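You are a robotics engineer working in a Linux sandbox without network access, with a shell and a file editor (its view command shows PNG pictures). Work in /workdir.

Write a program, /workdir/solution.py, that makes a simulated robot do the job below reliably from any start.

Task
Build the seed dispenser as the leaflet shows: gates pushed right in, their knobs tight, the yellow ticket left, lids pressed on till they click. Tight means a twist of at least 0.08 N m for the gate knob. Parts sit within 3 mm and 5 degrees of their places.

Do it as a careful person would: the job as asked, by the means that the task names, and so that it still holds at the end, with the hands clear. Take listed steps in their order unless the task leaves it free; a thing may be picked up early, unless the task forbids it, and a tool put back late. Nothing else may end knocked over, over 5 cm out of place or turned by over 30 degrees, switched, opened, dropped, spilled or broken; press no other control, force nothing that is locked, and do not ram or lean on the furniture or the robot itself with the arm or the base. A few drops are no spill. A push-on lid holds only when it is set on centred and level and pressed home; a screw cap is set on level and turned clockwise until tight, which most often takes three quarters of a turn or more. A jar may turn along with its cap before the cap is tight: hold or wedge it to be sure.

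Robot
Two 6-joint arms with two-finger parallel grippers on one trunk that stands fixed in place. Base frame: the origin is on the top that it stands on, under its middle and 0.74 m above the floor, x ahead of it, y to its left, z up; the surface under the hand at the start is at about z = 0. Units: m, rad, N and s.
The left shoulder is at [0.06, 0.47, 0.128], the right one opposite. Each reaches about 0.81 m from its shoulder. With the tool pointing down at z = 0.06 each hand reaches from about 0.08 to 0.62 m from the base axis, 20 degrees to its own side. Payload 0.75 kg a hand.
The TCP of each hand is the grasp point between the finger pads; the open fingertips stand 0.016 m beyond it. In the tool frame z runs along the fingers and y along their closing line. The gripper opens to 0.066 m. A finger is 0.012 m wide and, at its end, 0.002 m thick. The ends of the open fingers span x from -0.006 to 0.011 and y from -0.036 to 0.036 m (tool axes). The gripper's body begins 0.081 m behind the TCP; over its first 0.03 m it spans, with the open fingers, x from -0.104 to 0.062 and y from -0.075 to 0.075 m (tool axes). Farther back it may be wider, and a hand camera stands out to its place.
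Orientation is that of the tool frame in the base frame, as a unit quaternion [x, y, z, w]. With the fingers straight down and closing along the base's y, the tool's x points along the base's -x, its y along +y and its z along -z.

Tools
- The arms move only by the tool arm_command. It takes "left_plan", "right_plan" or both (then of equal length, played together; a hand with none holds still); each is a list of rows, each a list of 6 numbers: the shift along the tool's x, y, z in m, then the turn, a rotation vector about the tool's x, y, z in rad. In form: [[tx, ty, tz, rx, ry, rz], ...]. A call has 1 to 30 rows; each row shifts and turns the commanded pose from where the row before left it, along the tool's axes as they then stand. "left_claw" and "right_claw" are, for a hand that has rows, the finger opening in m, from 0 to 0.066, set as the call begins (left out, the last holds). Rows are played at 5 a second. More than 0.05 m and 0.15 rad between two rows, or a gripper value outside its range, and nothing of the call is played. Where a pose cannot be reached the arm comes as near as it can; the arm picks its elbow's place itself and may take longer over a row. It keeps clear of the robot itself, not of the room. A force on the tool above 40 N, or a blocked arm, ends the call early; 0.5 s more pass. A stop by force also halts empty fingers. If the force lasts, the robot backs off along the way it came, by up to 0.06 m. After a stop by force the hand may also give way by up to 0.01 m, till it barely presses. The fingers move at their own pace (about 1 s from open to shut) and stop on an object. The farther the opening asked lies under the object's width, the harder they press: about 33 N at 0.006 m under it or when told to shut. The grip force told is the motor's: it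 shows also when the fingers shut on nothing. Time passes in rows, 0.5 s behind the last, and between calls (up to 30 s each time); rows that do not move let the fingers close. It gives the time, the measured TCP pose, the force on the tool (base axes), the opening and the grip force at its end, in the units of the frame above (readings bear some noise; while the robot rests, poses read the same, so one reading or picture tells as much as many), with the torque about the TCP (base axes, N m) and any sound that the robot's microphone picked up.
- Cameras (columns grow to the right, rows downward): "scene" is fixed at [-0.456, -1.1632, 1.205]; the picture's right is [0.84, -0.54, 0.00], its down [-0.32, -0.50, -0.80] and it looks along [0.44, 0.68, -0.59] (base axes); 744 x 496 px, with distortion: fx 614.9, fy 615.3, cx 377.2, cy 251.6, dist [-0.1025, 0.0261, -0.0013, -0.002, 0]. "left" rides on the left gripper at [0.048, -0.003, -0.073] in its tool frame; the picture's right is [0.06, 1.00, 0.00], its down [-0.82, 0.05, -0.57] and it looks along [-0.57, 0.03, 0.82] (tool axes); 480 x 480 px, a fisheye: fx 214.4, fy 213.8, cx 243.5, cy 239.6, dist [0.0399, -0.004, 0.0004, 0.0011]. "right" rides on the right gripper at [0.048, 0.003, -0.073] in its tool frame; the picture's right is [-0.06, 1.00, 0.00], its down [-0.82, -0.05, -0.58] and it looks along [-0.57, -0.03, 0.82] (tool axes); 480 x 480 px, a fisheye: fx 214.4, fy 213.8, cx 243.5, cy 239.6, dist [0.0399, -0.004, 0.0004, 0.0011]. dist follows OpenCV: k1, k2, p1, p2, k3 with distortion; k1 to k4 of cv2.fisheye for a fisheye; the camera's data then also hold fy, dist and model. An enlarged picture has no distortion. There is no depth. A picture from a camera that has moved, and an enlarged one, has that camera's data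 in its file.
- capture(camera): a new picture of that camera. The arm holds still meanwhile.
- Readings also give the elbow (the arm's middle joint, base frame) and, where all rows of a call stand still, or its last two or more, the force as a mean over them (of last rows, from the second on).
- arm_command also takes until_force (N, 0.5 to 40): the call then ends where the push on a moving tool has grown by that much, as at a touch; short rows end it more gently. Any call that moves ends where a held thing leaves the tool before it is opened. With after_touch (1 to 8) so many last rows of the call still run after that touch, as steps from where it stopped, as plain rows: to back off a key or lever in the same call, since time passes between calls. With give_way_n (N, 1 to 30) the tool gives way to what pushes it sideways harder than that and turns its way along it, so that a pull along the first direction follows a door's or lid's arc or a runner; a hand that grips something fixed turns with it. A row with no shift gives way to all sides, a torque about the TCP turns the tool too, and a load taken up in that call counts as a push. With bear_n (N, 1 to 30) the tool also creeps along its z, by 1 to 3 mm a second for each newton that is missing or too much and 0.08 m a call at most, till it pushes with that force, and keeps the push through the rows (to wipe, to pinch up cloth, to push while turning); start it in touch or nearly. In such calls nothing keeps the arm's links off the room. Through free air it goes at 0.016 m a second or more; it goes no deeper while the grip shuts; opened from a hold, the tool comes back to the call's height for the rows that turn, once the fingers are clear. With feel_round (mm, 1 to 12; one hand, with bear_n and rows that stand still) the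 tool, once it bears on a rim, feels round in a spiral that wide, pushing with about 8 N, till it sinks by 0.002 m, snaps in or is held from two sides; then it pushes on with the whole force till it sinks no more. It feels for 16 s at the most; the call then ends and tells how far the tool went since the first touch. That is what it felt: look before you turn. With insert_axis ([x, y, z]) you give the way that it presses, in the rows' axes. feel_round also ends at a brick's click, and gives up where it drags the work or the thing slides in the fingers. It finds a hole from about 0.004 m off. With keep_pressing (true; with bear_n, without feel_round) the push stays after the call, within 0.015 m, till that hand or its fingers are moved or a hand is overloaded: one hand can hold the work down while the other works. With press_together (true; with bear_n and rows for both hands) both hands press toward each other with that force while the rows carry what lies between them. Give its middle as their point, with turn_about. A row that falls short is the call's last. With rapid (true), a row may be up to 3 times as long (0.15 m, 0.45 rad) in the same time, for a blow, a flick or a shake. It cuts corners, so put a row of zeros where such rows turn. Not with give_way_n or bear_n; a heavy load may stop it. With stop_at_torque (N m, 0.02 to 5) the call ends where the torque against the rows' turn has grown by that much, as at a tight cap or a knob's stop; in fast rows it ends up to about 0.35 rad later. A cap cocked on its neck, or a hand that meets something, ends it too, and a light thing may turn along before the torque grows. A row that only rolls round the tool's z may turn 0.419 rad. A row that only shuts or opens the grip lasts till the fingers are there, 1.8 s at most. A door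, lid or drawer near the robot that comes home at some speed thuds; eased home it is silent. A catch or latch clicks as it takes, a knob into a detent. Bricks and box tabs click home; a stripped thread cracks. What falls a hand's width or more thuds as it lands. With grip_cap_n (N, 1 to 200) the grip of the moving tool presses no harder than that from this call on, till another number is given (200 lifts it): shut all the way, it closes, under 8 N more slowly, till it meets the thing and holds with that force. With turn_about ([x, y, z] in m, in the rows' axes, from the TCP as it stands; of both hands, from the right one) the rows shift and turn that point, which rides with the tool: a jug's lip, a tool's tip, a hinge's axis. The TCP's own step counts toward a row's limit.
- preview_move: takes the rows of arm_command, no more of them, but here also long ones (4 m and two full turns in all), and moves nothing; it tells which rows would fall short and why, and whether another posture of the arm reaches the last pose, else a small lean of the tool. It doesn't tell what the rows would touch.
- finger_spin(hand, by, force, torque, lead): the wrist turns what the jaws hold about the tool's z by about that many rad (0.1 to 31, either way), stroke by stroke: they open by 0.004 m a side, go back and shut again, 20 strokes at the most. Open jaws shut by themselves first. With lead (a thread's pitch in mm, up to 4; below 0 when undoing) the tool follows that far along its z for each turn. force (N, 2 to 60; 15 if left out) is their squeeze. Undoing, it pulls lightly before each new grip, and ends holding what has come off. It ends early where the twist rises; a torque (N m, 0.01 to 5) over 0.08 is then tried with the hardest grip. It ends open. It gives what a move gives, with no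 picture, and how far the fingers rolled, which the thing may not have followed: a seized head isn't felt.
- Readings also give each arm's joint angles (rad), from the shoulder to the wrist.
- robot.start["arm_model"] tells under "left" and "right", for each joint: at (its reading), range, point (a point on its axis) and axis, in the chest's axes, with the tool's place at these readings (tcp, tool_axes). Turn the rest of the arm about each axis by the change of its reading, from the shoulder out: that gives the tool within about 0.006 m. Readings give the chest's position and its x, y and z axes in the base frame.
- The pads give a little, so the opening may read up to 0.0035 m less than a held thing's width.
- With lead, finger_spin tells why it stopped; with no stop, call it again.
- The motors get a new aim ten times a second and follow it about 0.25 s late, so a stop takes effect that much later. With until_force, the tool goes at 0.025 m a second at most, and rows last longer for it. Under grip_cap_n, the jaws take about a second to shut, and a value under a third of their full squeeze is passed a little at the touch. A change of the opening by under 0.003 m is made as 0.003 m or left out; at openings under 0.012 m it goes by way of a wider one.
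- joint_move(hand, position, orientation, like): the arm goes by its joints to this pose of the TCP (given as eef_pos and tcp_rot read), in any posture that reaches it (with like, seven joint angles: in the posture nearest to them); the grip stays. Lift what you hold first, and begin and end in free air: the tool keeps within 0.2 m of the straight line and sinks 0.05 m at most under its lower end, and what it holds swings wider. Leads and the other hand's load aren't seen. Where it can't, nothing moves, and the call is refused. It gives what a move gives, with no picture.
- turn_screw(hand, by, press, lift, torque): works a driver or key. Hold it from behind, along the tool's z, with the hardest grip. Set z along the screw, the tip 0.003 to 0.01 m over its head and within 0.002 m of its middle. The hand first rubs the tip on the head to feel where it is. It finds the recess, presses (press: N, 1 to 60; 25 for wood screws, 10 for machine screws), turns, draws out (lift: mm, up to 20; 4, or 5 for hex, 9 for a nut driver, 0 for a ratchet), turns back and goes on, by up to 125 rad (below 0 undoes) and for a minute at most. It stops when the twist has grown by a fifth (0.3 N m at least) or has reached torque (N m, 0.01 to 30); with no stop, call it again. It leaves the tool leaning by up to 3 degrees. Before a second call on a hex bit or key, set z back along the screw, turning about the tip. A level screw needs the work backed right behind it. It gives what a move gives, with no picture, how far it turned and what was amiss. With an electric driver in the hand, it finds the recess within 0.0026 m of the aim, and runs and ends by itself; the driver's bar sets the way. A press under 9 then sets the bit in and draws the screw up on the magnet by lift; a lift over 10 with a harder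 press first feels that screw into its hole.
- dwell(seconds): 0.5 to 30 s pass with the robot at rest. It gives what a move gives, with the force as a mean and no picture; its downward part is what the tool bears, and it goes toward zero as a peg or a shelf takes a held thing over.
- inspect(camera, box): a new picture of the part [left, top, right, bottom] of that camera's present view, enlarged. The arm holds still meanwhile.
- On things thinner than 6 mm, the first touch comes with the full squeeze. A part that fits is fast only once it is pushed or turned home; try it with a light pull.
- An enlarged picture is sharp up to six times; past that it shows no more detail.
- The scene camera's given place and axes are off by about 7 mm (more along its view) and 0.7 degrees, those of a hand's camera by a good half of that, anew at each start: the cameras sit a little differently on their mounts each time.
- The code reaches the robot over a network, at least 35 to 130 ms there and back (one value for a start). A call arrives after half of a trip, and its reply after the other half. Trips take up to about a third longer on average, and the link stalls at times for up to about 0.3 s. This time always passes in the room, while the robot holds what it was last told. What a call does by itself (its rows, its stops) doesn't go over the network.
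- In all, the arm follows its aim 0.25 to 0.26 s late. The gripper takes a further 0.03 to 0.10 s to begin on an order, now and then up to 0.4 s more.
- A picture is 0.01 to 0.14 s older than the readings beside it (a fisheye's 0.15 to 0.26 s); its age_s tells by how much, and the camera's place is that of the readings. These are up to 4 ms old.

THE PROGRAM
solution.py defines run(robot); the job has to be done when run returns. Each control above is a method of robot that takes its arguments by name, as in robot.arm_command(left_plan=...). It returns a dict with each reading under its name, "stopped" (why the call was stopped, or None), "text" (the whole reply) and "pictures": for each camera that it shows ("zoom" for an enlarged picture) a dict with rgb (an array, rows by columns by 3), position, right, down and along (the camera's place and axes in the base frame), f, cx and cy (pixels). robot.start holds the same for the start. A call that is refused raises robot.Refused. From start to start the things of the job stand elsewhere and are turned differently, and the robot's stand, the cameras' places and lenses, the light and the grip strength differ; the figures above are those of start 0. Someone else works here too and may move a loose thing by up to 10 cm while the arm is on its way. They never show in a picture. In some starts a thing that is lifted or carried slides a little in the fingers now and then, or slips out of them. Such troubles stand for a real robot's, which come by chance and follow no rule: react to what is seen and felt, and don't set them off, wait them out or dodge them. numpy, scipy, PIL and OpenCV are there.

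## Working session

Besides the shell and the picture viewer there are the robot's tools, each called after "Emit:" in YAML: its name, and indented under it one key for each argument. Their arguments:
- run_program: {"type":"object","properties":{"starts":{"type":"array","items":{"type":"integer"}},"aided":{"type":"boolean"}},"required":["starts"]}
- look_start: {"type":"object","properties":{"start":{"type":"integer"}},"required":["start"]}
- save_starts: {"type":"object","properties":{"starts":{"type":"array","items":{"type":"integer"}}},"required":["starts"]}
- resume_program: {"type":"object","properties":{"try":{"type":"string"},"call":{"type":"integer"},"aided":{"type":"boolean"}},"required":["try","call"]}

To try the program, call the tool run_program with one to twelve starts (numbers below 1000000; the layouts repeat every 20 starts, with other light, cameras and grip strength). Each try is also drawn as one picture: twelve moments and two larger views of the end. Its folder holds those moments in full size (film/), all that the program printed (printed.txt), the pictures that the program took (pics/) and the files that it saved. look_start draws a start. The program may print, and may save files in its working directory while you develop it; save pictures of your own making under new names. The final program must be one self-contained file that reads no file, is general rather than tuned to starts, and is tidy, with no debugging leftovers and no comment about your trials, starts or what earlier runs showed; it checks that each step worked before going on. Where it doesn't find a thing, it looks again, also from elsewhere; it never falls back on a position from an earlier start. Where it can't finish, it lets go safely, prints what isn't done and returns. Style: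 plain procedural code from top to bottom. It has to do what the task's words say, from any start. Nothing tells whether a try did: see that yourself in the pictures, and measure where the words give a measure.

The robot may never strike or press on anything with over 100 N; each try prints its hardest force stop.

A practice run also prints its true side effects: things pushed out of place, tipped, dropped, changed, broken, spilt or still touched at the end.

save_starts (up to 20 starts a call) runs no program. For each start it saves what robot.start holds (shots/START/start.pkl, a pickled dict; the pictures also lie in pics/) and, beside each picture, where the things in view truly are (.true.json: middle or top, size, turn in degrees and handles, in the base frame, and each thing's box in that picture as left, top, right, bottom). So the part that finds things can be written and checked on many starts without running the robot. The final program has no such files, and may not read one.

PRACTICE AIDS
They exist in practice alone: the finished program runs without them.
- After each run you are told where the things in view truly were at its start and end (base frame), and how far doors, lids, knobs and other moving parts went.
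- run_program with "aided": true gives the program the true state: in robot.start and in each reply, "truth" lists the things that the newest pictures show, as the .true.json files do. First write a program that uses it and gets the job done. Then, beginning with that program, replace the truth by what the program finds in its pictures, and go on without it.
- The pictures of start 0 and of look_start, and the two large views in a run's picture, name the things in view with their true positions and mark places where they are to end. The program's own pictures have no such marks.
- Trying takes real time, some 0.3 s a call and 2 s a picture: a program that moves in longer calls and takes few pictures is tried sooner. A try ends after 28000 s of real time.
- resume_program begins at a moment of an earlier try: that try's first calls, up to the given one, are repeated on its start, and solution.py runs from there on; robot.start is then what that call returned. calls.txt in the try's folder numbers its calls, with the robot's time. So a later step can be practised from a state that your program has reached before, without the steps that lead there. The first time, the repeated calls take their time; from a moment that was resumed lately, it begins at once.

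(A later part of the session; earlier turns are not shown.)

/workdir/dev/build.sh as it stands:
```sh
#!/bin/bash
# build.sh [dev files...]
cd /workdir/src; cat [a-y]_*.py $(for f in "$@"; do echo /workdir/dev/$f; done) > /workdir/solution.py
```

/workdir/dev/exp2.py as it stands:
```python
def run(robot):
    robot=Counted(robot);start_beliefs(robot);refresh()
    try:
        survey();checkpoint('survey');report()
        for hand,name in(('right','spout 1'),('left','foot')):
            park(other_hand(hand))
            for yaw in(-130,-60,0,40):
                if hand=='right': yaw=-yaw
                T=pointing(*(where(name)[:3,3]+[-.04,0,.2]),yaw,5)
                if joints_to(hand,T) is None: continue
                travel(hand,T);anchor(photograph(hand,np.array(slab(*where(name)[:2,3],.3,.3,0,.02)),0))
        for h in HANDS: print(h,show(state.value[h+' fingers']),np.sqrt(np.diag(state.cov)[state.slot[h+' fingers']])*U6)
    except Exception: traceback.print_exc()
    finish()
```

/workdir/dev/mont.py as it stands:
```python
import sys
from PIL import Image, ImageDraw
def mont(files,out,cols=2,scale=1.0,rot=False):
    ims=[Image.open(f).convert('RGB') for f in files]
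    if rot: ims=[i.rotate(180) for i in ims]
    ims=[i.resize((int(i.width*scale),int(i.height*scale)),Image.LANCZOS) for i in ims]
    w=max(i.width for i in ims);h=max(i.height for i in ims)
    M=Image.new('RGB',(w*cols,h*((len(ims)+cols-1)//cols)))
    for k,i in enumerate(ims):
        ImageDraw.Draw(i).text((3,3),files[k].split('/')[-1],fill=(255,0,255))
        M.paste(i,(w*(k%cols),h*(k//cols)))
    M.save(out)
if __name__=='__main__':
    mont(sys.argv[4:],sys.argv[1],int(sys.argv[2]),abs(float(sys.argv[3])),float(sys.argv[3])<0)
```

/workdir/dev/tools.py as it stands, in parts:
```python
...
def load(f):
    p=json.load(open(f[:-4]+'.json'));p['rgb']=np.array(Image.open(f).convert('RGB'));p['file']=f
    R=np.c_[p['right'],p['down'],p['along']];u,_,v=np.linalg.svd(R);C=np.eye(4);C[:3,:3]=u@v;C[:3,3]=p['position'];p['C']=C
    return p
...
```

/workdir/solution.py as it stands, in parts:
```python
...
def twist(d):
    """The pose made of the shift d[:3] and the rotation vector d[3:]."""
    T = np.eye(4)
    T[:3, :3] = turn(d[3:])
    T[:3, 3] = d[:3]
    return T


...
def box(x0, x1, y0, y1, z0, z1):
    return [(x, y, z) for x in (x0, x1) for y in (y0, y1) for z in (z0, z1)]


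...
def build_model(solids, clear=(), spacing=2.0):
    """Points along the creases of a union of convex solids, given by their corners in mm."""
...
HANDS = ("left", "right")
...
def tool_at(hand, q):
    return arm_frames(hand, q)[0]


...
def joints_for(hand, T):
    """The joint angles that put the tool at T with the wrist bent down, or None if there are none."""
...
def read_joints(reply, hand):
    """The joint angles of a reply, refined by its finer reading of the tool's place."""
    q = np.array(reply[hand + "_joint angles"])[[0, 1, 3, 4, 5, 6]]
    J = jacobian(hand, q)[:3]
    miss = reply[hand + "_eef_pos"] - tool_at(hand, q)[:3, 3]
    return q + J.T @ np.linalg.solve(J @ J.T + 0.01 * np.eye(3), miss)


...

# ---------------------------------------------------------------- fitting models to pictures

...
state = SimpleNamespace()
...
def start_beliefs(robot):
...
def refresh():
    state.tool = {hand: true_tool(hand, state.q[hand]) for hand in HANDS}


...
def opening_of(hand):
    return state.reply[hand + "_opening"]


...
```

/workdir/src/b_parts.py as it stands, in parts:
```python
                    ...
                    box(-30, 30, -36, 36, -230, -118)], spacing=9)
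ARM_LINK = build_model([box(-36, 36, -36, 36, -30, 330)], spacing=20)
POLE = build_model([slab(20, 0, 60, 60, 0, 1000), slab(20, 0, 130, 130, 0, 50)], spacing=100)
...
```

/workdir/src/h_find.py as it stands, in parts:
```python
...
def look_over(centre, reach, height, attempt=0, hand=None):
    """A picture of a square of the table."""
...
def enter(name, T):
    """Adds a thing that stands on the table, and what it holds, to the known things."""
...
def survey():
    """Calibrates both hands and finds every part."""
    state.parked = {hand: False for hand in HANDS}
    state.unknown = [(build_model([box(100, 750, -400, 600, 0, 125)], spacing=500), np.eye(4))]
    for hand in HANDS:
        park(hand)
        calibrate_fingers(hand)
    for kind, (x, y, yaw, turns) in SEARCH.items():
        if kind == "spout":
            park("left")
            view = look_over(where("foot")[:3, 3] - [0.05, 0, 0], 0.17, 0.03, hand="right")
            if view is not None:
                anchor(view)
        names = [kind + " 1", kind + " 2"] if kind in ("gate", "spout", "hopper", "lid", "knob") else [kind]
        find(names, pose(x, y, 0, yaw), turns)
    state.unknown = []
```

```bash
cd /workdir/src; python - <<'E'
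import re
def sub(f,a,b):
    s=open(f).read();assert a in s,(f,a);open(f,'w').write(s.replace(a,b))
sub('h_find.py','[box(100, 750, -400, 600, 0, 125)]','[box(100, 750, -380, 380, 0, 125), box(270, 750, 380, 620, 0, 125)]')
sub('b_parts.py','ARM_LINK = build_model([box(-36, 36, -36, 36, -30, 330)], spacing=20)','ARM_LINK = build_model([box(-34, 34, -34, 34, 20, 330)], spacing=20)')
E
cat > ../dev/sub.py <<'E'
def sub(f,a,b):
    f='/workdir/src/'+f if not f.startswith('/') else f
    s=open(f).read();assert s.count(a)==1,(f,s.count(a),a);open(f,'w').write(s.replace(a,b))
E
cat > ../dev/mock.py <<'E'
# kinematic stand-in for the robot, to test the planning offline
import sys,pickle,json,traceback,time
sys.path.insert(0,'/workdir')
import numpy as np
import solution as S
from solution import *
class Mock:
    class Refused(Exception): pass
    def __init__(s,n):
        s.start=pickle.load(open('/workdir/shots/%d/start.pkl'%n,'rb'));s.q={h:read_joints(s.start,h) for h in HANDS};s.T={h:tool_at(h,s.q[h]) for h in HANDS};s.o={h:.066 for h in HANDS};s.t=0;s.calls=0;s.pics=0
    def reply(s):
        r={'stopped':None,'text':'','clock':s.t}
        for h in HANDS:
            q=joints_for(h,s.T[h]);q=s.q[h] if q is None else q;s.q[h]=q
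            r.update({h+'_joint angles':np.insert(q,2,0),h+'_eef_pos':s.T[h][:3,3],h+'_opening':s.o[h],h+'_force':[0,0,0],h+'_moment':[0,0,0]})
        return r
    def arm_command(s,**a):
        s.calls+=1;s.t+=.6
        for h in HANDS:
            assert len(a.get(h+'_plan',[]))<=30
            for row in a.get(h+'_plan',[]):
                assert np.linalg.norm(row[:3])<.05 and np.linalg.norm(row[3:])<.15,row
                s.T[h]=s.T[h]@twist(np.array(row));s.t+=.2
            if h+'_claw' in a: s.o[h]=a[h+'_claw']
        return s.reply()
    def inspect(s,camera,box):
        s.pics+=1;assert box[2]>box[0] and box[3]>box[1]
        return {'pictures':{'zoom':dict(rgb=np.full((480,480,3),100,np.uint8),f=400,cx=240,cy=400)}}
E
python - <<'E'
import sys;sys.path.insert(0,'/workdir/dev')
import os;os.system('/workdir/dev/build.sh')
from mock import *
for n in range(20):
    r=Mock(n);start_beliefs(r);refresh();S.calibrate_fingers=lambda h:0
    S.search=lambda names,around,turns,attempt=0:(look_over(around[:3,3],.17,.05) is None and print('noview',names)) or []
    t=time.time()
    try: survey();print(n,'ok %.1f'%(time.time()-t),r.calls,round(r.t),end='; ')
    except Trouble as e: print(n,e,state.q)
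E
```

```text
Traceback (most recent call last):
  File "<stdin>", line 8, in <module>
  File "/workdir/solution.py", line 1148, in survey
    view = look_over(where("foot")[:3, 3] - [0.05, 0, 0], 0.17, 0.03, hand="right")
                     ~~~~~^^^^^^^^
  File "/workdir/solution.py", line 597, in where
    return where(state.parent[name]) @ state.value[name]
                 ~~~~~~~~~~~~^^^^^^
KeyError: 'foot'
```

```bash
cd /workdir/src; python - <<'E'
import sys;sys.path.insert(0,'/workdir/dev')
from mock import *
def srch(names,around,turns,attempt=0):
    if look_over(around[:3,3],.17,.05) is None: print('noview',names)
    for n in names: enter(n,around)
    return []
for n in range(20):
    r=Mock(n);start_beliefs(r);refresh();S.calibrate_fingers=lambda h:0
    S.search=srch
    t=time.time()
    try: survey();print(n,'ok %.1f'%(time.time()-t),r.calls,round(r.t),end='; ')
    except Trouble as e: print(n,e,state.q)
E
../dev/build.sh z_dev.py exp2.py
```

```text
0 ok 2.9 15 46; 1 ok 2.8 15 48; 2 ok 2.5 15 48; 3 ok 2.5 15 48; 4 ok 2.5 15 47; 5 ok 2.5 15 48; 6 ok 2.4 15 47; 7 ok 2.0 15 47; 8 ok 2.5 15 47; 9 ok 2.5 15 47; 10 ok 2.5 15 46; 11 ok 2.5 15 47; 12 ok 2.4 15 48; 13 ok 2.2 15 47; 14 ok 2.5 15 48; 15 ok 2.5 15 47; 16 ok 2.2 15 48; 17 ok 2.3 15 47; 18 ok 2.4 15 48; 19 ok 2.0 15 47; 
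```

Emit:
run_program:
  starts: [1]

```text
start 1: the program ran to its end; ended at 122 s after 93 calls; force stops 0; side effects: none; picture: runs/010_start1/film.png
truly, at the start (base frame, m): dispenser foot middle [0.421, 0.105, 0.018], turned -88.0 degrees; bin bracket middle [0.247, 0.308, 0.024], turned -114.0 degrees; spill pan middle [0.415, 0.282, 0.009], turned 0.0 degrees; spill grid middle [0.6, 0.226, 0.007], turned -109.0 degrees; side panel middle [0.451, 0.434, 0.062], turned -67.0 degrees; spout housing middle [0.361, -0.05, 0.032], turned -80.0 degrees; slide gate middle [0.273, 0.138, 0.014], turned -105.0 degrees; seed hopper middle [0.489, -0.049, 0.058], turned -91.0 degrees; hopper pane middle [0.449, -0.253, 0.037], turned -86.0 degrees; chia price ticket middle [0.37, -0.258, 0.029], turned -86.0 degrees; side panel middle [0.469, 0.39, 0.062], turned -67.0 degrees; spout housing middle [0.367, -0.147, 0.032], turned -98.0 degrees; slide gate middle [0.268, 0.064, 0.014], turned -90.0 degrees; seed hopper middle [0.469, -0.141, 0.058], turned -96.0 degrees; hopper pane middle [0.489, -0.25, 0.037], turned -86.0 degrees; flax price ticket middle [0.41, -0.256, 0.029], turned -86.0 degrees
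truly, at the end (base frame, m): dispenser foot middle [0.421, 0.105, 0.018], turned -88.0 degrees; bin bracket middle [0.247, 0.308, 0.024], turned -114.0 degrees; spill pan middle [0.415, 0.282, 0.009], turned 0.0 degrees; spill grid middle [0.6, 0.226, 0.007], turned -109.0 degrees; side panel middle [0.451, 0.434, 0.062], turned -67.0 degrees; spout housing middle [0.361, -0.05, 0.032], turned -80.0 degrees; slide gate middle [0.273, 0.138, 0.014], turned -105.0 degrees; seed hopper middle [0.489, -0.049, 0.058], turned -91.0 degrees; hopper pane middle [0.449, -0.253, 0.037], turned -86.0 degrees; chia price ticket middle [0.37, -0.258, 0.029], turned -86.0 degrees; side panel middle [0.469, 0.39, 0.062], turned -67.0 degrees; spout housing middle [0.367, -0.147, 0.032], turned -98.0 degrees; slide gate middle [0.268, 0.064, 0.014], turned -90.0 degrees; seed hopper middle [0.469, -0.141, 0.058], turned -96.0 degrees; hopper pane middle [0.489, -0.25, 0.037], turned -86.0 degrees; flax price ticket middle [0.41, -0.256, 0.029], turned -86.0 degrees
d [ 0.5  0.6 -0.3 -0.   0.1 -0.1] sd [0.9 1.3 1.8 0.2 0.3 0.3]
[78 92s]   accept #91 r pan m=0.52 n=33 d [ 0.2  0.6 -0.2  0.   0.   0.1] sd [0.7 0.7 0.9 0.3 0.2 0.2]
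[80 96s]   accept #92 r foot m=0.65 n=1802 d [ 0.  -0.1 -0.3 -0.1 -0.  -0.1] sd [1.5 1.4 1.4 0.3 0.3 0.3]
[80 96s]   accept #93 r pan m=0.74 n=559 d [ 0.2  0.3 -0.4  0.1  0.2 -0. ] sd [0.7 1.  1.  0.2 0.2 0.3]
[80 96s]   accept #94 r grid m=0.66 n=1020 d [ 0.7 -0.2  0.7  0.  -0.1 -0.1] sd [0.8 1.  0.9 0.2 0.2 0.3]
[82 99s]   accept #95 r foot m=0.73 n=1249 d [-0.1  0.3  0.9  0.2 -0.1 -0. ] sd [1.6 1.5 1.4 0.3 0.3 0.3]
[82 99s]   accept #96 r rack m=0.63 n=376 d [ 3.4  0.2  0.3 -0.1 -0.3  0.3] sd [1.4 0.7 1.4 0.2 0.2 0.3]
[82 99s]   NO MATCH #97 r ['grid'] None
[84 102s]   accept #98 r foot m=0.70 n=1885 d [-1.1  0.3 -0.1  0.1  0.2 -0.2] sd [1.2 1.2 1.1 0.3 0.3 0.2]
[84 102s]   accept #99 r rack m=0.49 n=498 d [-0.7 -0.  -0.6  0.1 -0.  -0.2] sd [1.1 0.6 1.2 0.2 0.2 0.3]
[84 102s]   accept #100 r grid m=0.70 n=1158 d [ 0.7 -0.8  0.4  0.3  0.  -0.1] sd [0.8 0.8 0.9 0.2 0.2 0.3]
[87 112s]   accept #101 l foot m=0.63 n=1757 d [-1.  -0.6  0.  -0.2  0.2 -0.2] sd [3.6 2.1 1.3 0.5 0.6 0.3]
[87 112s]   NO MATCH #102 l ['rack', 'ticket 1', 'ticket 2', 'pane 1', 'pane 2'] None
[87 112s]   accept #103 l hopper 2 m=0.39 n=1260 d [-0.5 -0.1 -0.   0.1 -0.1 -0.1] sd [1.  0.8 1.  0.3 0.4 0.4]
[89 116s]   accept #104 l foot m=0.62 n=1869 d [-0.1 -0.2 -0.3 -0.1  0.1 -0.2] sd [1.3 1.4 1.  0.3 0.3 0.3]
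[89 116s]   NO MATCH #105 l ['rack', 'ticket 1', 'ticket 2', 'pane 1', 'pane 2'] 0.3348491686208917
[89 116s]   accept #106 l grid m=0.62 n=1238 d [-0.8  0.3  1.2  0.4 -0.1  0.2] sd [0.9 0.8 1.1 0.2 0.3 0.3]
[91 119s]   accept #107 l foot m=0.69 n=1829 d [ 0.5  0.3  0.7  0.  -0.   0.1] sd [1.5 1.5 0.9 0.3 0.4 0.3]
[91 119s]   accept #108 l grid m=0.62 n=918 d [ 0.1 -0.2  0.3  0.2 -0.   0. ] sd [0.8 0.7 1.1 0.2 0.3 0.3]
[91 119s]   accept #109 l pan m=0.63 n=525 d [-1.1 -1.  -0.4 -0.1 -0.2 -0. ] sd [0.5 0.6 0.7 0.2 0.2 0.2]
[93 122s]   accept #110 l foot m=0.65 n=1853 d [ 0.1  0.3 -0.3  0.1  0.1 -0. ] sd [1.1 1.1 0.7 0.3 0.3 0.2]
[93 122s]   accept #111 l pan m=0.68 n=532 d [-0.4  1.3 -1.   0.2  0.3  0.1] sd [0.5 0.7 0.8 0.2 0.2 0.2]
[93 122s]   accept #112 l grid m=0.72 n=1226 d [ 0.3 -0.3  0.1  0.1  0.  -0.1] sd [0.6 0.6 0.8 0.2 0.2 0.2]
left [-0.79  0.01 -0.22 -0.05  0.12  0.12] [0.71 0.27 0.94 0.16 0.23 0.26]
right [ 0.47  0.11 -0.4  -0.04 -0.12 -0.21] [0.73 0.27 0.88 0.15 0.21 0.26]
[93 122s] END real 137 cpu 14
```

```bash
cd /workdir; grep -n -E "guesses|NO MATCH|fingers m" runs/010_start1/printed.txt | cut -c1-170 | head -40; grep -A36 CHECKPOINT runs/010_start1/printed.txt | cut -c1-130
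```

```text
1:[4 5s]   accept #1 l left fingers m=0.86 n=240 d [-8.7  1.4 -0.8  0.   0.5  0.2] sd [4.1 3.6 3.7 0.7 1.2 0.7]
2:[4 5s]   accept #2 l left fingers m=0.86 n=240 d [-0.1  0.   0.   0.   0.   0. ] sd [0.5 0.2 0.2 0.2 0.3 0.2]
3:[7 8s]   accept #3 l left fingers m=0.83 n=240 d [-0.1  0.   0.1 -0.  -0.1 -0.1] sd [0.2 0.1 0.2 0.2 0.2 0.2]
4:[7 8s]   accept #4 l left fingers m=0.83 n=240 d [-0.1  0.   0.1 -0.  -0.  -0.1] sd [0.1 0.1 0.1 0.1 0.2 0.1]
5:[13 15s]   accept #5 r right fingers m=0.89 n=240 d [-0.1  2.1  1.2 -0.5  0.3 -0.4] sd [4.1 3.6 3.7 0.7 1.2 0.7]
6:[13 15s]   accept #6 r right fingers m=0.90 n=240 d [-0. -0.  0. -0.  0. -0.] sd [0.2 0.2 0.2 0.2 0.3 0.2]
7:[16 18s]   accept #7 r right fingers m=0.86 n=240 d [-0.1  0.1  0.1  0.  -0.1  0.1] sd [0.1 0.1 0.1 0.2 0.2 0.1]
8:[16 18s]   accept #8 r right fingers m=0.86 n=240 d [-0.1  0.   0.1  0.  -0.1  0. ] sd [0.1 0.1 0.1 0.1 0.1 0.1]
9:[20 24s]   guesses ['0.58/1.0@420,110,4', '0.58/1.0@422,110,3', '0.57/1.1@420,110,5', '0.57/1.0@422,107,5', '0.53/1.0@419,110,2', '0.43/1.0@416,136,3']
12:[23 28s]   guesses ['0.66/1.0@412,279,90', '0.64/1.0@412,279,90', '0.64/1.0@411,279,91', '0.38/1.0@414,250,90', '0.36/1.0@410,275,96', '0.29/1.0@272,318,65']
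16:[26 32s]   guesses ['0.69/1.0@251,306,-23', '0.69/1.0@251,306,-24', '0.35/1.0@265,340,-24', '0.34/1.0@262,337,-22', '0.32/1.0@235,276,-26', '0.22/1.0@284,233,-5']
20:[29 37s]   guesses ['0.58/1.0@604,224,-18', '0.49/1.0@597,205,-18', '0.47/1.0@611,245,-19', '0.44/1.0@597,202,-15', '0.43/1.0@590,184,-18', '0.38/1.0@618,266,-19']
24:[32 40s]   guesses ['0.68/1.0@464,411,22', '0.66/1.0@464,411,22', '0.48/1.1@460,408,25', '0.23/1.0@447,395,2', '0.18/1.0@540,329,0', '0.16/1.0@500,382,35']
29:[35 45s]   guesses ['0.65/1.0@278,137,-14', '0.64/1.0@279,137,-13', '0.58/1.0@273,63,0', '0.56/1.0@273,63,0', '0.76/0.4@217,235,-23', '0.33/1.0@302,132,-13']
32:[40 53s]   guesses ['0.64/1.0@432,96,0', '0.50/1.0@433,91,3', '0.47/1.0@433,111,-3', '0.43/1.0@429,68,-1', '0.42/1.0@431,85,6', '0.19/1.0@438,40,10']
39:[42 57s]   guesses ['0.64/1.0@367,-50,9', '0.63/1.0@372,-149,-8', '0.25/1.0@469,-49,14', '0.22/1.0@432,-144,17', '0.15/1.0@248,-31,-13', '0.13/1.0@253,-13,-25']
45:[46 60s]   guesses ['0.55/1.0@475,-141,-6', '0.50/1.0@495,-48,-1', '0.26/1.0@498,-47,-16', '0.22/1.0@506,-88,-11', '0.19/1.0@496,-29,30', '0.19/1.0@498,-96,24']
51:[50 63s]   guesses ['0.60/1.0@426,-256,3', '0.40/1.1@385,-259,3', '0.39/1.0@385,-259,3', '0.37/1.0@468,-254,3', '0.32/1.0@426,-253,-6', '0.19/1.0@343,-258,-4']
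56:[53 67s]   guesses ['0.71/1.1@217,-123,0', '0.69/1.0@229,-4,-7', '0.46/1.0@227,-7,-16', '0.39/0.8@280,72,0', '0.26/0.9@216,-128,14', '0.14/0.7@342,-60,-44']
62:[57 70s]   guesses ['0.52/1.0@260,-196,-14', '0.52/1.0@260,-196,15', '0.48/1.0@199,-194,14', '0.48/1.0@199,-194,-15']
65:[63 74s]   NO MATCH #67 r ['bracket'] None
67:[63 74s]   guesses ['0.54/1.0@260,-194,31', '0.54/1.0@260,-194,1', '0.54/1.0@260,-194,-28', '0.50/0.5@201,-194,-19', '0.50/0.5@201,-194,10', '0.11/1.0@248,-169,29']
69:[70 79s]   NO MATCH #76 r ['bracket'] None
71:[70 79s]   guesses ['0.19/1.0@199,-220,-29', '0.19/1.0@199,-220,0', '0.19/1.0@199,-220,30', '0.13/1.0@253,-219,29', '0.13/1.0@254,-219,-30', '0.13/1.0@254,-219,0']
75:[72 83s]   guesses ['0.44/0.8@232,63,29', '0.44/0.8@232,63,0', '0.44/0.8@232,63,-30', '0.32/1.0@199,-21,-10', '0.32/1.0@199,-21,19']
79:[74 87s]   guesses ['0.47/1.0@259,-195,32', '0.47/1.0@259,-195,2', '0.47/1.0@259,-195,-27', '0.31/0.8@356,-71,8', '0.30/1.0@349,-82,10', '0.30/1.0@349,-82,-19']
124:[82 99s]   NO MATCH #97 r ['grid'] None
129:[87 112s]   NO MATCH #102 l ['rack', 'ticket 1', 'ticket 2', 'pane 1', 'pane 2'] None
132:[89 116s]   NO MATCH #105 l ['rack', 'ticket 1', 'ticket 2', 'pane 1', 'pane 2'] 0.3348491686208917
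[76 87s] CHECKPOINT survey call 76 real 105 cpu 12
   left offsets   [-0.07  0.54 -0.94  0.62  0.1  -2.54] [0.41 0.51 0.99 0.3  0.55 0.36]
   left sag       [ 0.   -0.03  0.06 -0.    0.01  0.  ] [0.01 0.04 0.25 1.   0.99 0.01]
   left base      None      [ 59.7 471.8 128.2  -0.3   0.2  -0. ] [2.  1.6 1.8 0.2 0.2 0.3]
   left drift     None      [ 0. -0. -0.  0.  0.  0.] [0.8 0.8 0.8 0.2 0.2 0.2]
   left camera    left      [ 54.   -3.  -72.  -35.4   0.1  86.6] [0.5 1.3 1.2 0.4 0.3 0.3]
   left fingers   left      [-1.4 -0.  -0.2 -0.1  0.1  0.1] [1.5 0.3 0.9 0.2 0.4 0.3]
   right offsets  [-1.26  0.32  0.41  3.64 -0.   -3.61] [0.37 0.56 0.98 0.22 0.4  0.35]
   right sag      [ 0.   -0.03 -0.18  0.2  -0.14 -0.  ] [0.01 0.04 0.23 0.87 0.62 0.01]
   right base     None      [  60.2 -471.6  128.     0.     0.    -0. ] [2.  1.6 1.7 0.2 0.2 0.3]
   right drift    None      [-0.1 -0.1 -0.1  0.   0.3 -0. ] [0.6 0.6 0.6 0.2 0.2 0.2]
   right camera   right     [ 48.5   1.1 -75.1 -35.4  -0.3  93.6] [0.5 1.3 1.1 0.3 0.2 0.3]
   right fingers  right     [ 0.7  0.  -0.4 -0.1  0.  -0.2] [1.4 0.3 0.9 0.2 0.3 0.3]
   foot           None      [423.5 105.4  -0.1   0.    0.    2.1] [1.8 2.2 0.2 0.1 0.1 0.2]
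   pan            None      [418.1 282.8   0.    0.    0.   90.2] [2.2 1.9 0.2 0.1 0.1 0.3]
   bracket        None      [251.1 308.8  -0.    0.    0.1 -24.6] [2.1 1.8 0.2 0.1 0.1 0.3]
   grid           None      [603.3 227.   -0.   -0.    0.  -18.7] [2.2 2.5 0.2 0.1 0.1 0.4]
   block          None      [464.1 412.9  -0.   -0.   -0.   22.7] [1.9 2.6 0.2 0.1 0.1 0.4]
   panel 1        block     [ 0. 24.  6.  0.  0.  0.] [0.5 0.5 0.3 1.2 1.2 0.5]
   panel 2        block     [  0. -24.   6.   0.   0.   0.] [0.5 0.5 0.3 1.2 1.2 0.5]
   gate 1         None      [276.7 139.3   0.   -0.    0.  -15. ] [1.9 1.9 0.2 0.1 0.1 0.4]
   gate 2         None      [271.   64.8  -0.   -0.   -0.   -0.3] [1.8 1.9 0.2 0.1 0.1 0.4]
   spout 1        None      [368.7 -48.3   0.    0.   -0.    9.3] [1.9 2.1 0.2 0.1 0.1 0.4]
   spout 2        None      [ 373.5 -147.5   -0.     0.    -0.    -7.8] [1.9 2.1 0.2 0.1 0.1 0.3]
   hopper 1       None      [ 475.6 -140.8    0.     0.    -0.    -6.1] [1.9 2.4 0.2 0.1 0.1 0.4]
   hopper 2       None      [495.9 -48.2   0.    0.   -0.   -1.4] [1.9 2.4 0.2 0.1 0.1 0.4]
   rack           None      [ 428.3 -253.7    0.1    0.    -0.     3.6] [2.2 2.1 0.2 0.1 0.1 0.3]
   ticket 1       rack      [-60.   0.   6.   0.   0.   0.] [0.5 0.5 0.3 1.2 1.2 0.5]
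   ticket 2       rack      [-20.   0.   6.   0.   0.   0.] [0.5 0.5 0.3 1.2 1.2 0.5]
   pane 1         rack      [20.  0.  6.  0.  0.  0.] [0.5 0.5 0.3 1.2 1.2 0.5]
   pane 2         rack      [60.  0.  6.  0.  0.  0.] [0.5 0.5 0.3 1.2 1.2 0.5]
   lid 1          None      [ 216.1 -122.3   -0.    -0.1   -0.     0.7] [2.  2.  0.2 0.1 0.1 0.4]
   lid 2          None      [227.7  -4.6   0.1  -0.   -0.   -7.7] [1.8 2.  0.2 0.1 0.1 0.4]
   knob 1         None      [ 200.4 -194.3   -0.1    0.    -0.   -19.5] [1.9 2.1 0.2 0.1 0.1 0.7]
   knob 2         None      [ 260.2 -195.1   -0.     0.    -0.     5. ] [2.1 2.  0.2 0.1 0.1 0.6]
[78 92s]   accept #89 r foot m=0.61 n=1204 d [ 1.1 -0.2 -1.  -0.1 -0.   0. ] sd [2.7 1.9 1.8 0.4 0.4 0.3]
[78 92s]   accept #90 r bracket m=0.63 n=653 d [ 0.5  0.6 -0.3 -0.   0.1 -0.1] sd [0.9 1.3 1.8 0.2 0.3 0.3]
```

```bash
cd /workdir; cat > dev/ov.sh <<'E'
#!/bin/bash
# ov.sh run cols scale n1 n2 ...
r=$(ls -d /workdir/runs/$1*|head -1); c=$2; s=$3; shift 3; rm -f /tmp/a.png
python /workdir/dev/mont.py /tmp/a.png $c $s $(for n in "$@"; do ls $r/ov/$(printf %04d $n)_*; done)
E
chmod +x dev/ov.sh; sed -n 62,65p runs/010_start1/printed.txt | cut -c1-150; dev/ov.sh 010 4 0.9 62 63 64 65
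```

```text
[57 70s]   guesses ['0.52/1.0@260,-196,-14', '0.52/1.0@260,-196,15', '0.48/1.0@199,-194,14', '0.48/1.0@199,-194,-15']
[61 70s]   accept #65 r knob 1 m=0.46 n=112 d [ 0.   0.  -3.3  0.5 -0.2  0. ] sd [30.1 30.1  1.2  0.2  0.2 15. ]
[63 74s]   accept #66 r foot m=0.74 n=1499 d [ 1.4  0.5  1.8  0.2 -0.  -0.1] sd [4.3 3.2 3.9 0.4 0.5 0.4]
[63 74s]   NO MATCH #67 r ['bracket'] None
```

View /tmp/a.png

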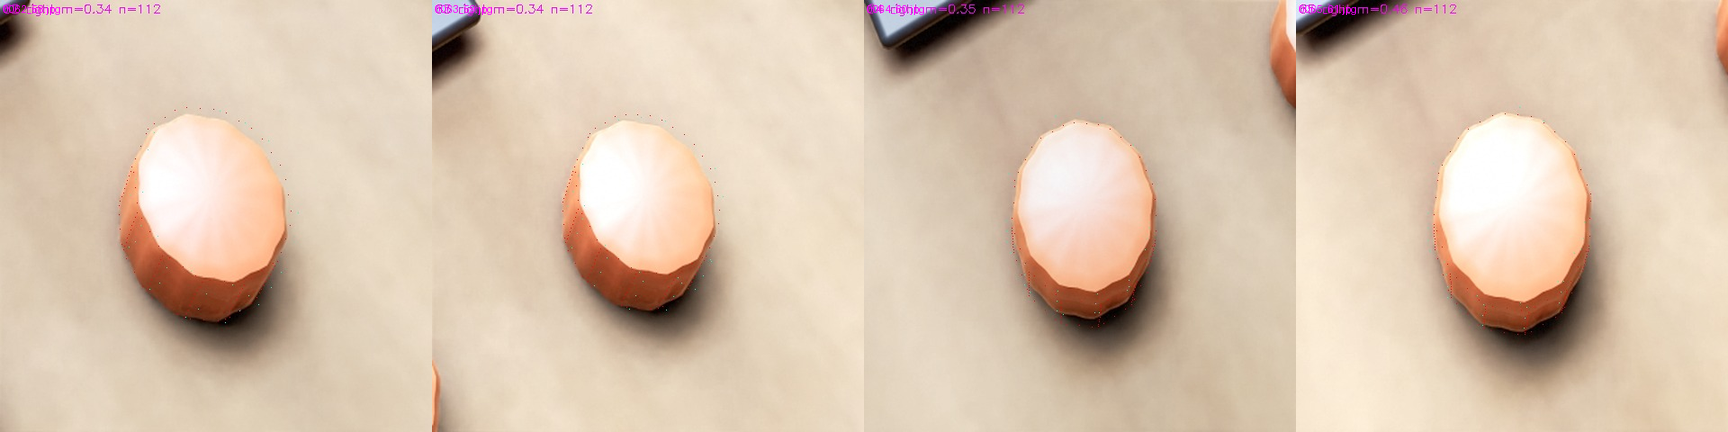

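```bash
cd /workdir; ls; wc -l src/*.py dev/*.py; cat src/a_geom.py src/b_parts.py
```

```text
dev
pics
runs
shots
solution.py
src
start0
   178 src/a_geom.py
    68 src/b_parts.py
    82 src/c_kin.py
   210 src/d_edge.py
   158 src/e_belief.py
   201 src/f_move.py
   128 src/g_look.py
   130 src/h_find.py
    54 dev/base.py
   211 dev/edge.py
    55 dev/exp1.py
    14 dev/exp2.py
   161 dev/geom.py
     6 dev/gridv.py
    18 dev/kin.py
    28 dev/mock.py
    54 dev/models0.py
    14 dev/mont.py
    33 dev/pfit.py
     3 dev/sub.py
    11 dev/t1.py
    19 dev/t10.py
    10 dev/t2.py
    10 dev/t3.py
    26 dev/t4.py
     6 dev/t5.py
    10 dev/t6.py
    29 dev/t7.py
    10 dev/t8.py
    18 dev/t9.py
    29 dev/tools.py
    11 dev/u1.py
    21 dev/u2.py
    23 dev/u3.py
    28 dev/u4.py
    24 dev/u5.py
    37 dev/u6.py
    66 dev/z_dev.py
  2194 total
from types import SimpleNamespace

import cv2
import numpy as np
from scipy.spatial import ConvexHull
from scipy.spatial.transform import Rotation

MM = 0.001
DEG = np.pi / 180


# ---------------------------------------------------------------- poses

def turn(vector):
    return cv2.Rodrigues(np.array(vector, float))[0]


def pose(x=0.0, y=0.0, z=0.0, yaw=0.0, pitch=0.0, roll=0.0):
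    """A 4x4 pose from a place in m and angles in degrees."""
    T = np.eye(4)
    T[:3, :3] = turn([0, 0, yaw * DEG]) @ turn([0, pitch * DEG, 0]) @ turn([roll * DEG, 0, 0])
    T[:3, 3] = x, y, z
    return T


def inv(T):
    U = np.eye(4)
    U[:3, :3] = T[:3, :3].T
    U[:3, 3] = -T[:3, :3].T @ T[:3, 3]
    return U


def carry(T, points):
    return np.asarray(points) @ T[:3, :3].T + T[:3, 3]


def twist(d):
    """The pose made of the shift d[:3] and the rotation vector d[3:]."""
    T = np.eye(4)
    T[:3, :3] = turn(d[3:])
    T[:3, 3] = d[:3]
    return T


def untwist(T):
    sine = 0.5 * np.array([T[2, 1] - T[1, 2], T[0, 2] - T[2, 0], T[1, 0] - T[0, 1]])
    angle = np.arctan2(np.linalg.norm(sine), 0.5 * (np.trace(T[:3, :3]) - 1))
    vector = sine / np.sinc(angle / np.pi) if angle < 3 else Rotation.from_matrix(T[:3, :3]).as_rotvec()
    return np.concatenate([T[:3, 3], vector])


def skew(v):
    return np.array([[0, -v[2], v[1]], [v[2], 0, -v[0]], [-v[1], v[0], 0]])


def adjoint(T):
    """Takes a small motion in the frame T to the same motion in T's parent frame."""
    A = np.zeros((6, 6))
    A[:3, :3] = A[3:, 3:] = T[:3, :3]
    A[:3, 3:] = skew(T[:3, 3]) @ T[:3, :3]
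    return A


def spread(shift, angle):
    """A pose covariance from standard deviations in mm and degrees."""
    return np.diag(np.r_[np.ones(3) * shift * MM, np.ones(3) * angle * DEG] ** 2)


def yaw_of(T):
    return np.degrees(np.arctan2(T[1, 0], T[0, 0]))


# ---------------------------------------------------------------- solid models

def box(x0, x1, y0, y1, z0, z1):
    return [(x, y, z) for x in (x0, x1) for y in (y0, y1) for z in (z0, z1)]


def slab(x, y, dx, dy, z0, z1):
    return box(x - dx / 2, x + dx / 2, y - dy / 2, y + dy / 2, z0, z1)


def prism(outline, z0, z1):
    return [(x, y, z) for x, y in outline for z in (z0, z1)]


def frame(x, y, dx, dy, hx, hy, z0, z1, bevel=0.0):
    """Four walls, dx by dy outside, round a hole of hx by hy whose upper edge may be bevelled."""
    def section(outer, inner):
        top = [(inner / 2, z1 - bevel), (inner / 2 + bevel, z1)] if bevel else [(inner / 2, z1)]
        return [(inner / 2, z0), (outer / 2, z0), (outer / 2, z1)] + top
    return [[(x + s * a, y + b, z) for a, z in section(dx, hx) for b in (-dy / 2, dy / 2)] for s in (-1, 1)] + \
           [[(x + b, y + s * a, z) for a, z in section(dy, hy) for b in (-dx / 2, dx / 2)] for s in (-1, 1)]


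def faces_of(corners):
    planes = []
    for plane in ConvexHull(corners).equations:
        if not any(np.allclose(plane, other, atol=1e-6) for other in planes):
            planes.append(plane)
    return np.array(planes)


def stack_planes(solids):
    planes = [faces_of(corners) for corners in solids]
    most = max(len(p) for p in planes)
    return np.array([np.vstack([p] + [p[:1]] * (most - len(p))) for p in planes])


def build_model(solids, clear=(), spacing=2.0):
    """Points along the creases of a union of convex solids, given by their corners in mm."""
    every = [np.array(s, float) * MM for s in list(solids) + list(clear)]
    planes = stack_planes(every)
    points, tangents = [], []
    for corners in every:
        faces = faces_of(corners)
        on = np.abs(corners @ faces[:, :3].T + faces[:, 3]) < 1e-7
        for i in range(len(corners)):
            for j in range(i):
                if (on[i] & on[j]).sum() < 2:
                    continue
                way = corners[j] - corners[i]
                length = np.linalg.norm(way)
                count = int(round(length / (spacing * MM)))
                for t in (np.arange(count) + 0.5) / max(count, 1):
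                    points.append(corners[i] + t * way)
                    tangents.append(way / length)
    points, tangents = np.array(points), np.array(tangents)
    u = np.cross(tangents, np.eye(3)[np.abs(tangents).argmin(1)])
    u /= np.linalg.norm(u, axis=1, keepdims=True)
    v = np.cross(tangents, u)
    filled = np.zeros(len(points), int)
    for a in (np.arange(24) + 0.5) * np.pi / 12:
        probe = points + 0.1 * MM * (np.cos(a) * u + np.sin(a) * v)
        filled += ((planes[:, :, :3] @ probe.T + planes[:, :, 3:]).max(1) < 0).any(0)
    keep = np.flatnonzero((filled != 12) & (filled < 24))
    cells = np.c_[np.round(points[keep] / (0.5 * MM)), np.round(np.abs(tangents[keep]))]
    keep = keep[np.sort(np.unique(cells, axis=0, return_index=True)[1])]
    corners = np.vstack(every)
    return {"points": points[keep], "tangents": tangents[keep], "opaque": planes[:len(solids)], "planes": planes,
            "low": corners.min(0), "high": corners.max(0)}


def hidden(points, eye, planes):
    """Which points a set of convex solids hides from the eye."""
    if not len(planes) or not len(points):
        return np.zeros(len(points), bool)
    a = (planes[:, :, :3] @ points.T + planes[:, :, 3:] + 0.05 * MM).astype(np.float32)
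    b = (planes[:, :, :3] @ eye + planes[:, :, 3]).astype(np.float32)[:, :, None]
    closing = a - b
    t = a / np.where(np.abs(closing) < 1e-9, -1e-9, closing)
    enter = np.where(closing > 1e-9, t, 0).max(1).clip(0)
    leave = np.where(closing > 1e-9, 1, t).min(1).clip(None, 1)
    return (enter < leave).any(0)


def merge(placed):
    """One model made of several (model, pose) pairs."""
    most = max(m["opaque"].shape[1] for m, T in placed)
    opaque = [np.concatenate([m["opaque"]] + [m["opaque"][:, :1]] * (most - m["opaque"].shape[1]), 1) @ inv(T)
              for m, T in placed]
    points = np.vstack([carry(T, m["points"]) for m, T in placed])
    return {"points": points, "opaque": np.vstack(opaque), "low": points.min(0), "high": points.max(0),
            "tangents": np.vstack([m["tangents"] @ T[:3, :3].T for m, T in placed])}


def corners_of(model):
    return np.array(box(*np.c_[model["low"], model["high"]].ravel()))


def middle_of(model):
    return (model["low"] + model["high"]) / 2


def radius_of(model):
    return np.linalg.norm(model["high"] - model["low"]) / 2


# ---------------------------------------------------------------- the parts (mm; x away from the front, y left, z up)

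def ring(x, radius, count):
    return [(x + radius * np.cos(a), radius * np.sin(a)) for a in np.arange(count) * 2 * np.pi / count]


SIDES = (1, -1)
SHAPES = {
    "foot": [slab(0, 0, 139, 199, 0, 12)] + frame(0, 0, 107, 148, 102, 142, 12, 17)
    + [wall for s in SIDES for wall in frame(0, s * 84, 98.8, 20.8, 90.8, 12.8, 12, 36, 1)],
    "panel": [slab(0, 0, 90, 12, 1, 111) + slab(0, 0, 88, 10, 0, 112)],
    "pan": [slab(0, 0, 100, 140, 0, 2)] + frame(0, 0, 100, 140, 95.6, 135.6, 0, 18),
    "grid": frame(0, 0, 93, 133, 85.5, 126, 0, 13) + [slab(0, k * 21.2, 93, 4, 0, 13) for k in range(-2, 3)],
    "bracket": [box(-49, 49, -26.3, 26.3, 16, 32), box(41, 45, -59, 59, 32, 48)]
    + [solid for s in SIDES for solid in (box(s * 18.8, s * 49, -94, 94, 16, 32), box(-49, 49, s * 63.7, s * 94, 16, 32),
                                          box(-49, 49, s * 74.6, s * 94, 0, 32))],
    "spout": frame(0, 0, 36, 36, 28, 28, 0, 36) + frame(0, 0, 56, 56, 28, 28, 36, 39.5)
    + frame(0, 0, 56, 56, 28, 28, 45.2, 49) + frame(0, 0, 49, 49, 40.7, 40.7, 49, 64, 1)
    + [box(-38, -28, -28, 28, 36, 39.5), box(25, 28, -28, 28, 39.5, 45.2)]
    + [prism([(-38, s * 28), (-38, s * 23), (-34, s * 20.4), (28, s * 20.4), (28, s * 28)], 39.5, 45.2) for s in SIDES],
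    "gate": [prism([(x, s * y) for x, y in ((-49, 12), (-39, 20), (46, 20), (49, 17)) for s in SIDES], 0, 3.8),
             slab(-36, 0, 15.7, 15.7, 3.8, 17), prism(ring(-36, 3, 6), 17, 27)],
    "knob": [prism(ring(0, 13, 12), 0, 20)],
    "hopper": frame(-42.6, 0, 9.8, 50, 3.8, 43.8, 88.5, 104, 0.8) + [slab(-42.6, 0, 9.8, 50, 88.5, 90.5)]
    + [[(-22 + k * x, s * y, z) for x, z in ((1.9, 40), (4.9, 40), (4.9, 107), (3.9, 107), (1.9, 105)) for y in (22, 26)]
       for k in SIDES for s in SIDES],
    "pane": [slab(0, 0, 3, 51, 0, 62)],
    "ticket": [slab(0, 0, 3, 43, 0, 45)],
    "lid": [slab(0, 0, 68.5, 50.5, 0, 6.5), slab(0, 0, 75.6, 57.6, 6.5, 8.9), slab(0, 0, 30.3, 6.9, 8.9, 23)],
    "block": [slab(0, 0, 112, 80, 0, 23.6)],
    "rack": [slab(0, 0, 151, 65, 0, 15.7)],
}
SEE_THROUGH = {"hopper": frame(0, 0, 76, 58, 70, 52, 40, 115) + frame(0, 0, 40, 40, 34, 34, 0, 15.7)}
MODELS = {kind: build_model(solids, SEE_THROUGH.get(kind, ())) for kind, solids in SHAPES.items()}

# What stands in the two holders at the start.
CONTENTS = {
    "block": [("panel 1", pose(0, 0.024, 0.006)), ("panel 2", pose(0, -0.024, 0.006))],
    "rack": [(name, pose(x, 0, 0.006)) for name, x in
             (("ticket 1", -0.06), ("ticket 2", -0.02), ("pane 1", 0.02), ("pane 2", 0.06))],
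}

# The hand in the tool frame. A finger's y counts outward from its tip's face.
FINGER_LINES = [((8.95, 0, 16), (-1.14, 0, 16)), ((-1.14, 0, 16), (-19.08, 5.02, -36)),
                ((9, 1.38, 16), (14.22, 13.14, -10)), ((8.95, 0, 16), (15.97, 3.88, -20)),
                ((2.8, 1.76, -1.69), (6.25, 3.75, -20)), ((2.8, 1.76, -1.69), (-7.07, 4.57, -30))]
FINGER = [[(x, y, 16.3) for x in (-1.5, 9.3) for y in (0, 1.6)] + [(x, y, -45) for x in (-23, 25) for y in (5.5, 27)],
          box(-24, 28, 6, 28, -81, -45)]
FINGERS = {s: build_model([np.multiply(solid, (1, s, 1)) for solid in FINGER], spacing=3.5) for s in SIDES}
PALM = build_model([box(-23, 23, -75, 75, -118, -81), box(20, 62, -10, 10, -106, -82), box(-108, -20, -24, 24, -152, -105),
                    box(-30, 30, -36, 36, -230, -118)], spacing=9)
ARM_LINK = build_model([box(-34, 34, -34, 34, 20, 330)], spacing=20)
POLE = build_model([slab(20, 0, 60, 60, 0, 1000), slab(20, 0, 130, 130, 0, 50)], spacing=100)


def kind_of(name):
    return name.split()[0]


def finger_creases(opening):
    """The creases of both fingers that the hand's own camera sees."""
    lines = np.array([np.add(line, (0, opening / MM / 2, 0)) * (1, s, 1) for line in FINGER_LINES for s in SIDES]) * MM
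    way = lines[:, 1] - lines[:, 0]
    points = (lines[:, :1] + np.linspace(0.06, 0.97, 20)[:, None] * way[:, None]).reshape(-1, 3)
    return {"points": points, "tangents": np.repeat(way / np.linalg.norm(way, axis=1, keepdims=True), 20, 0),
            "opaque": np.zeros((0, 4, 4)), "low": points.min(0), "high": points.max(0)}
```

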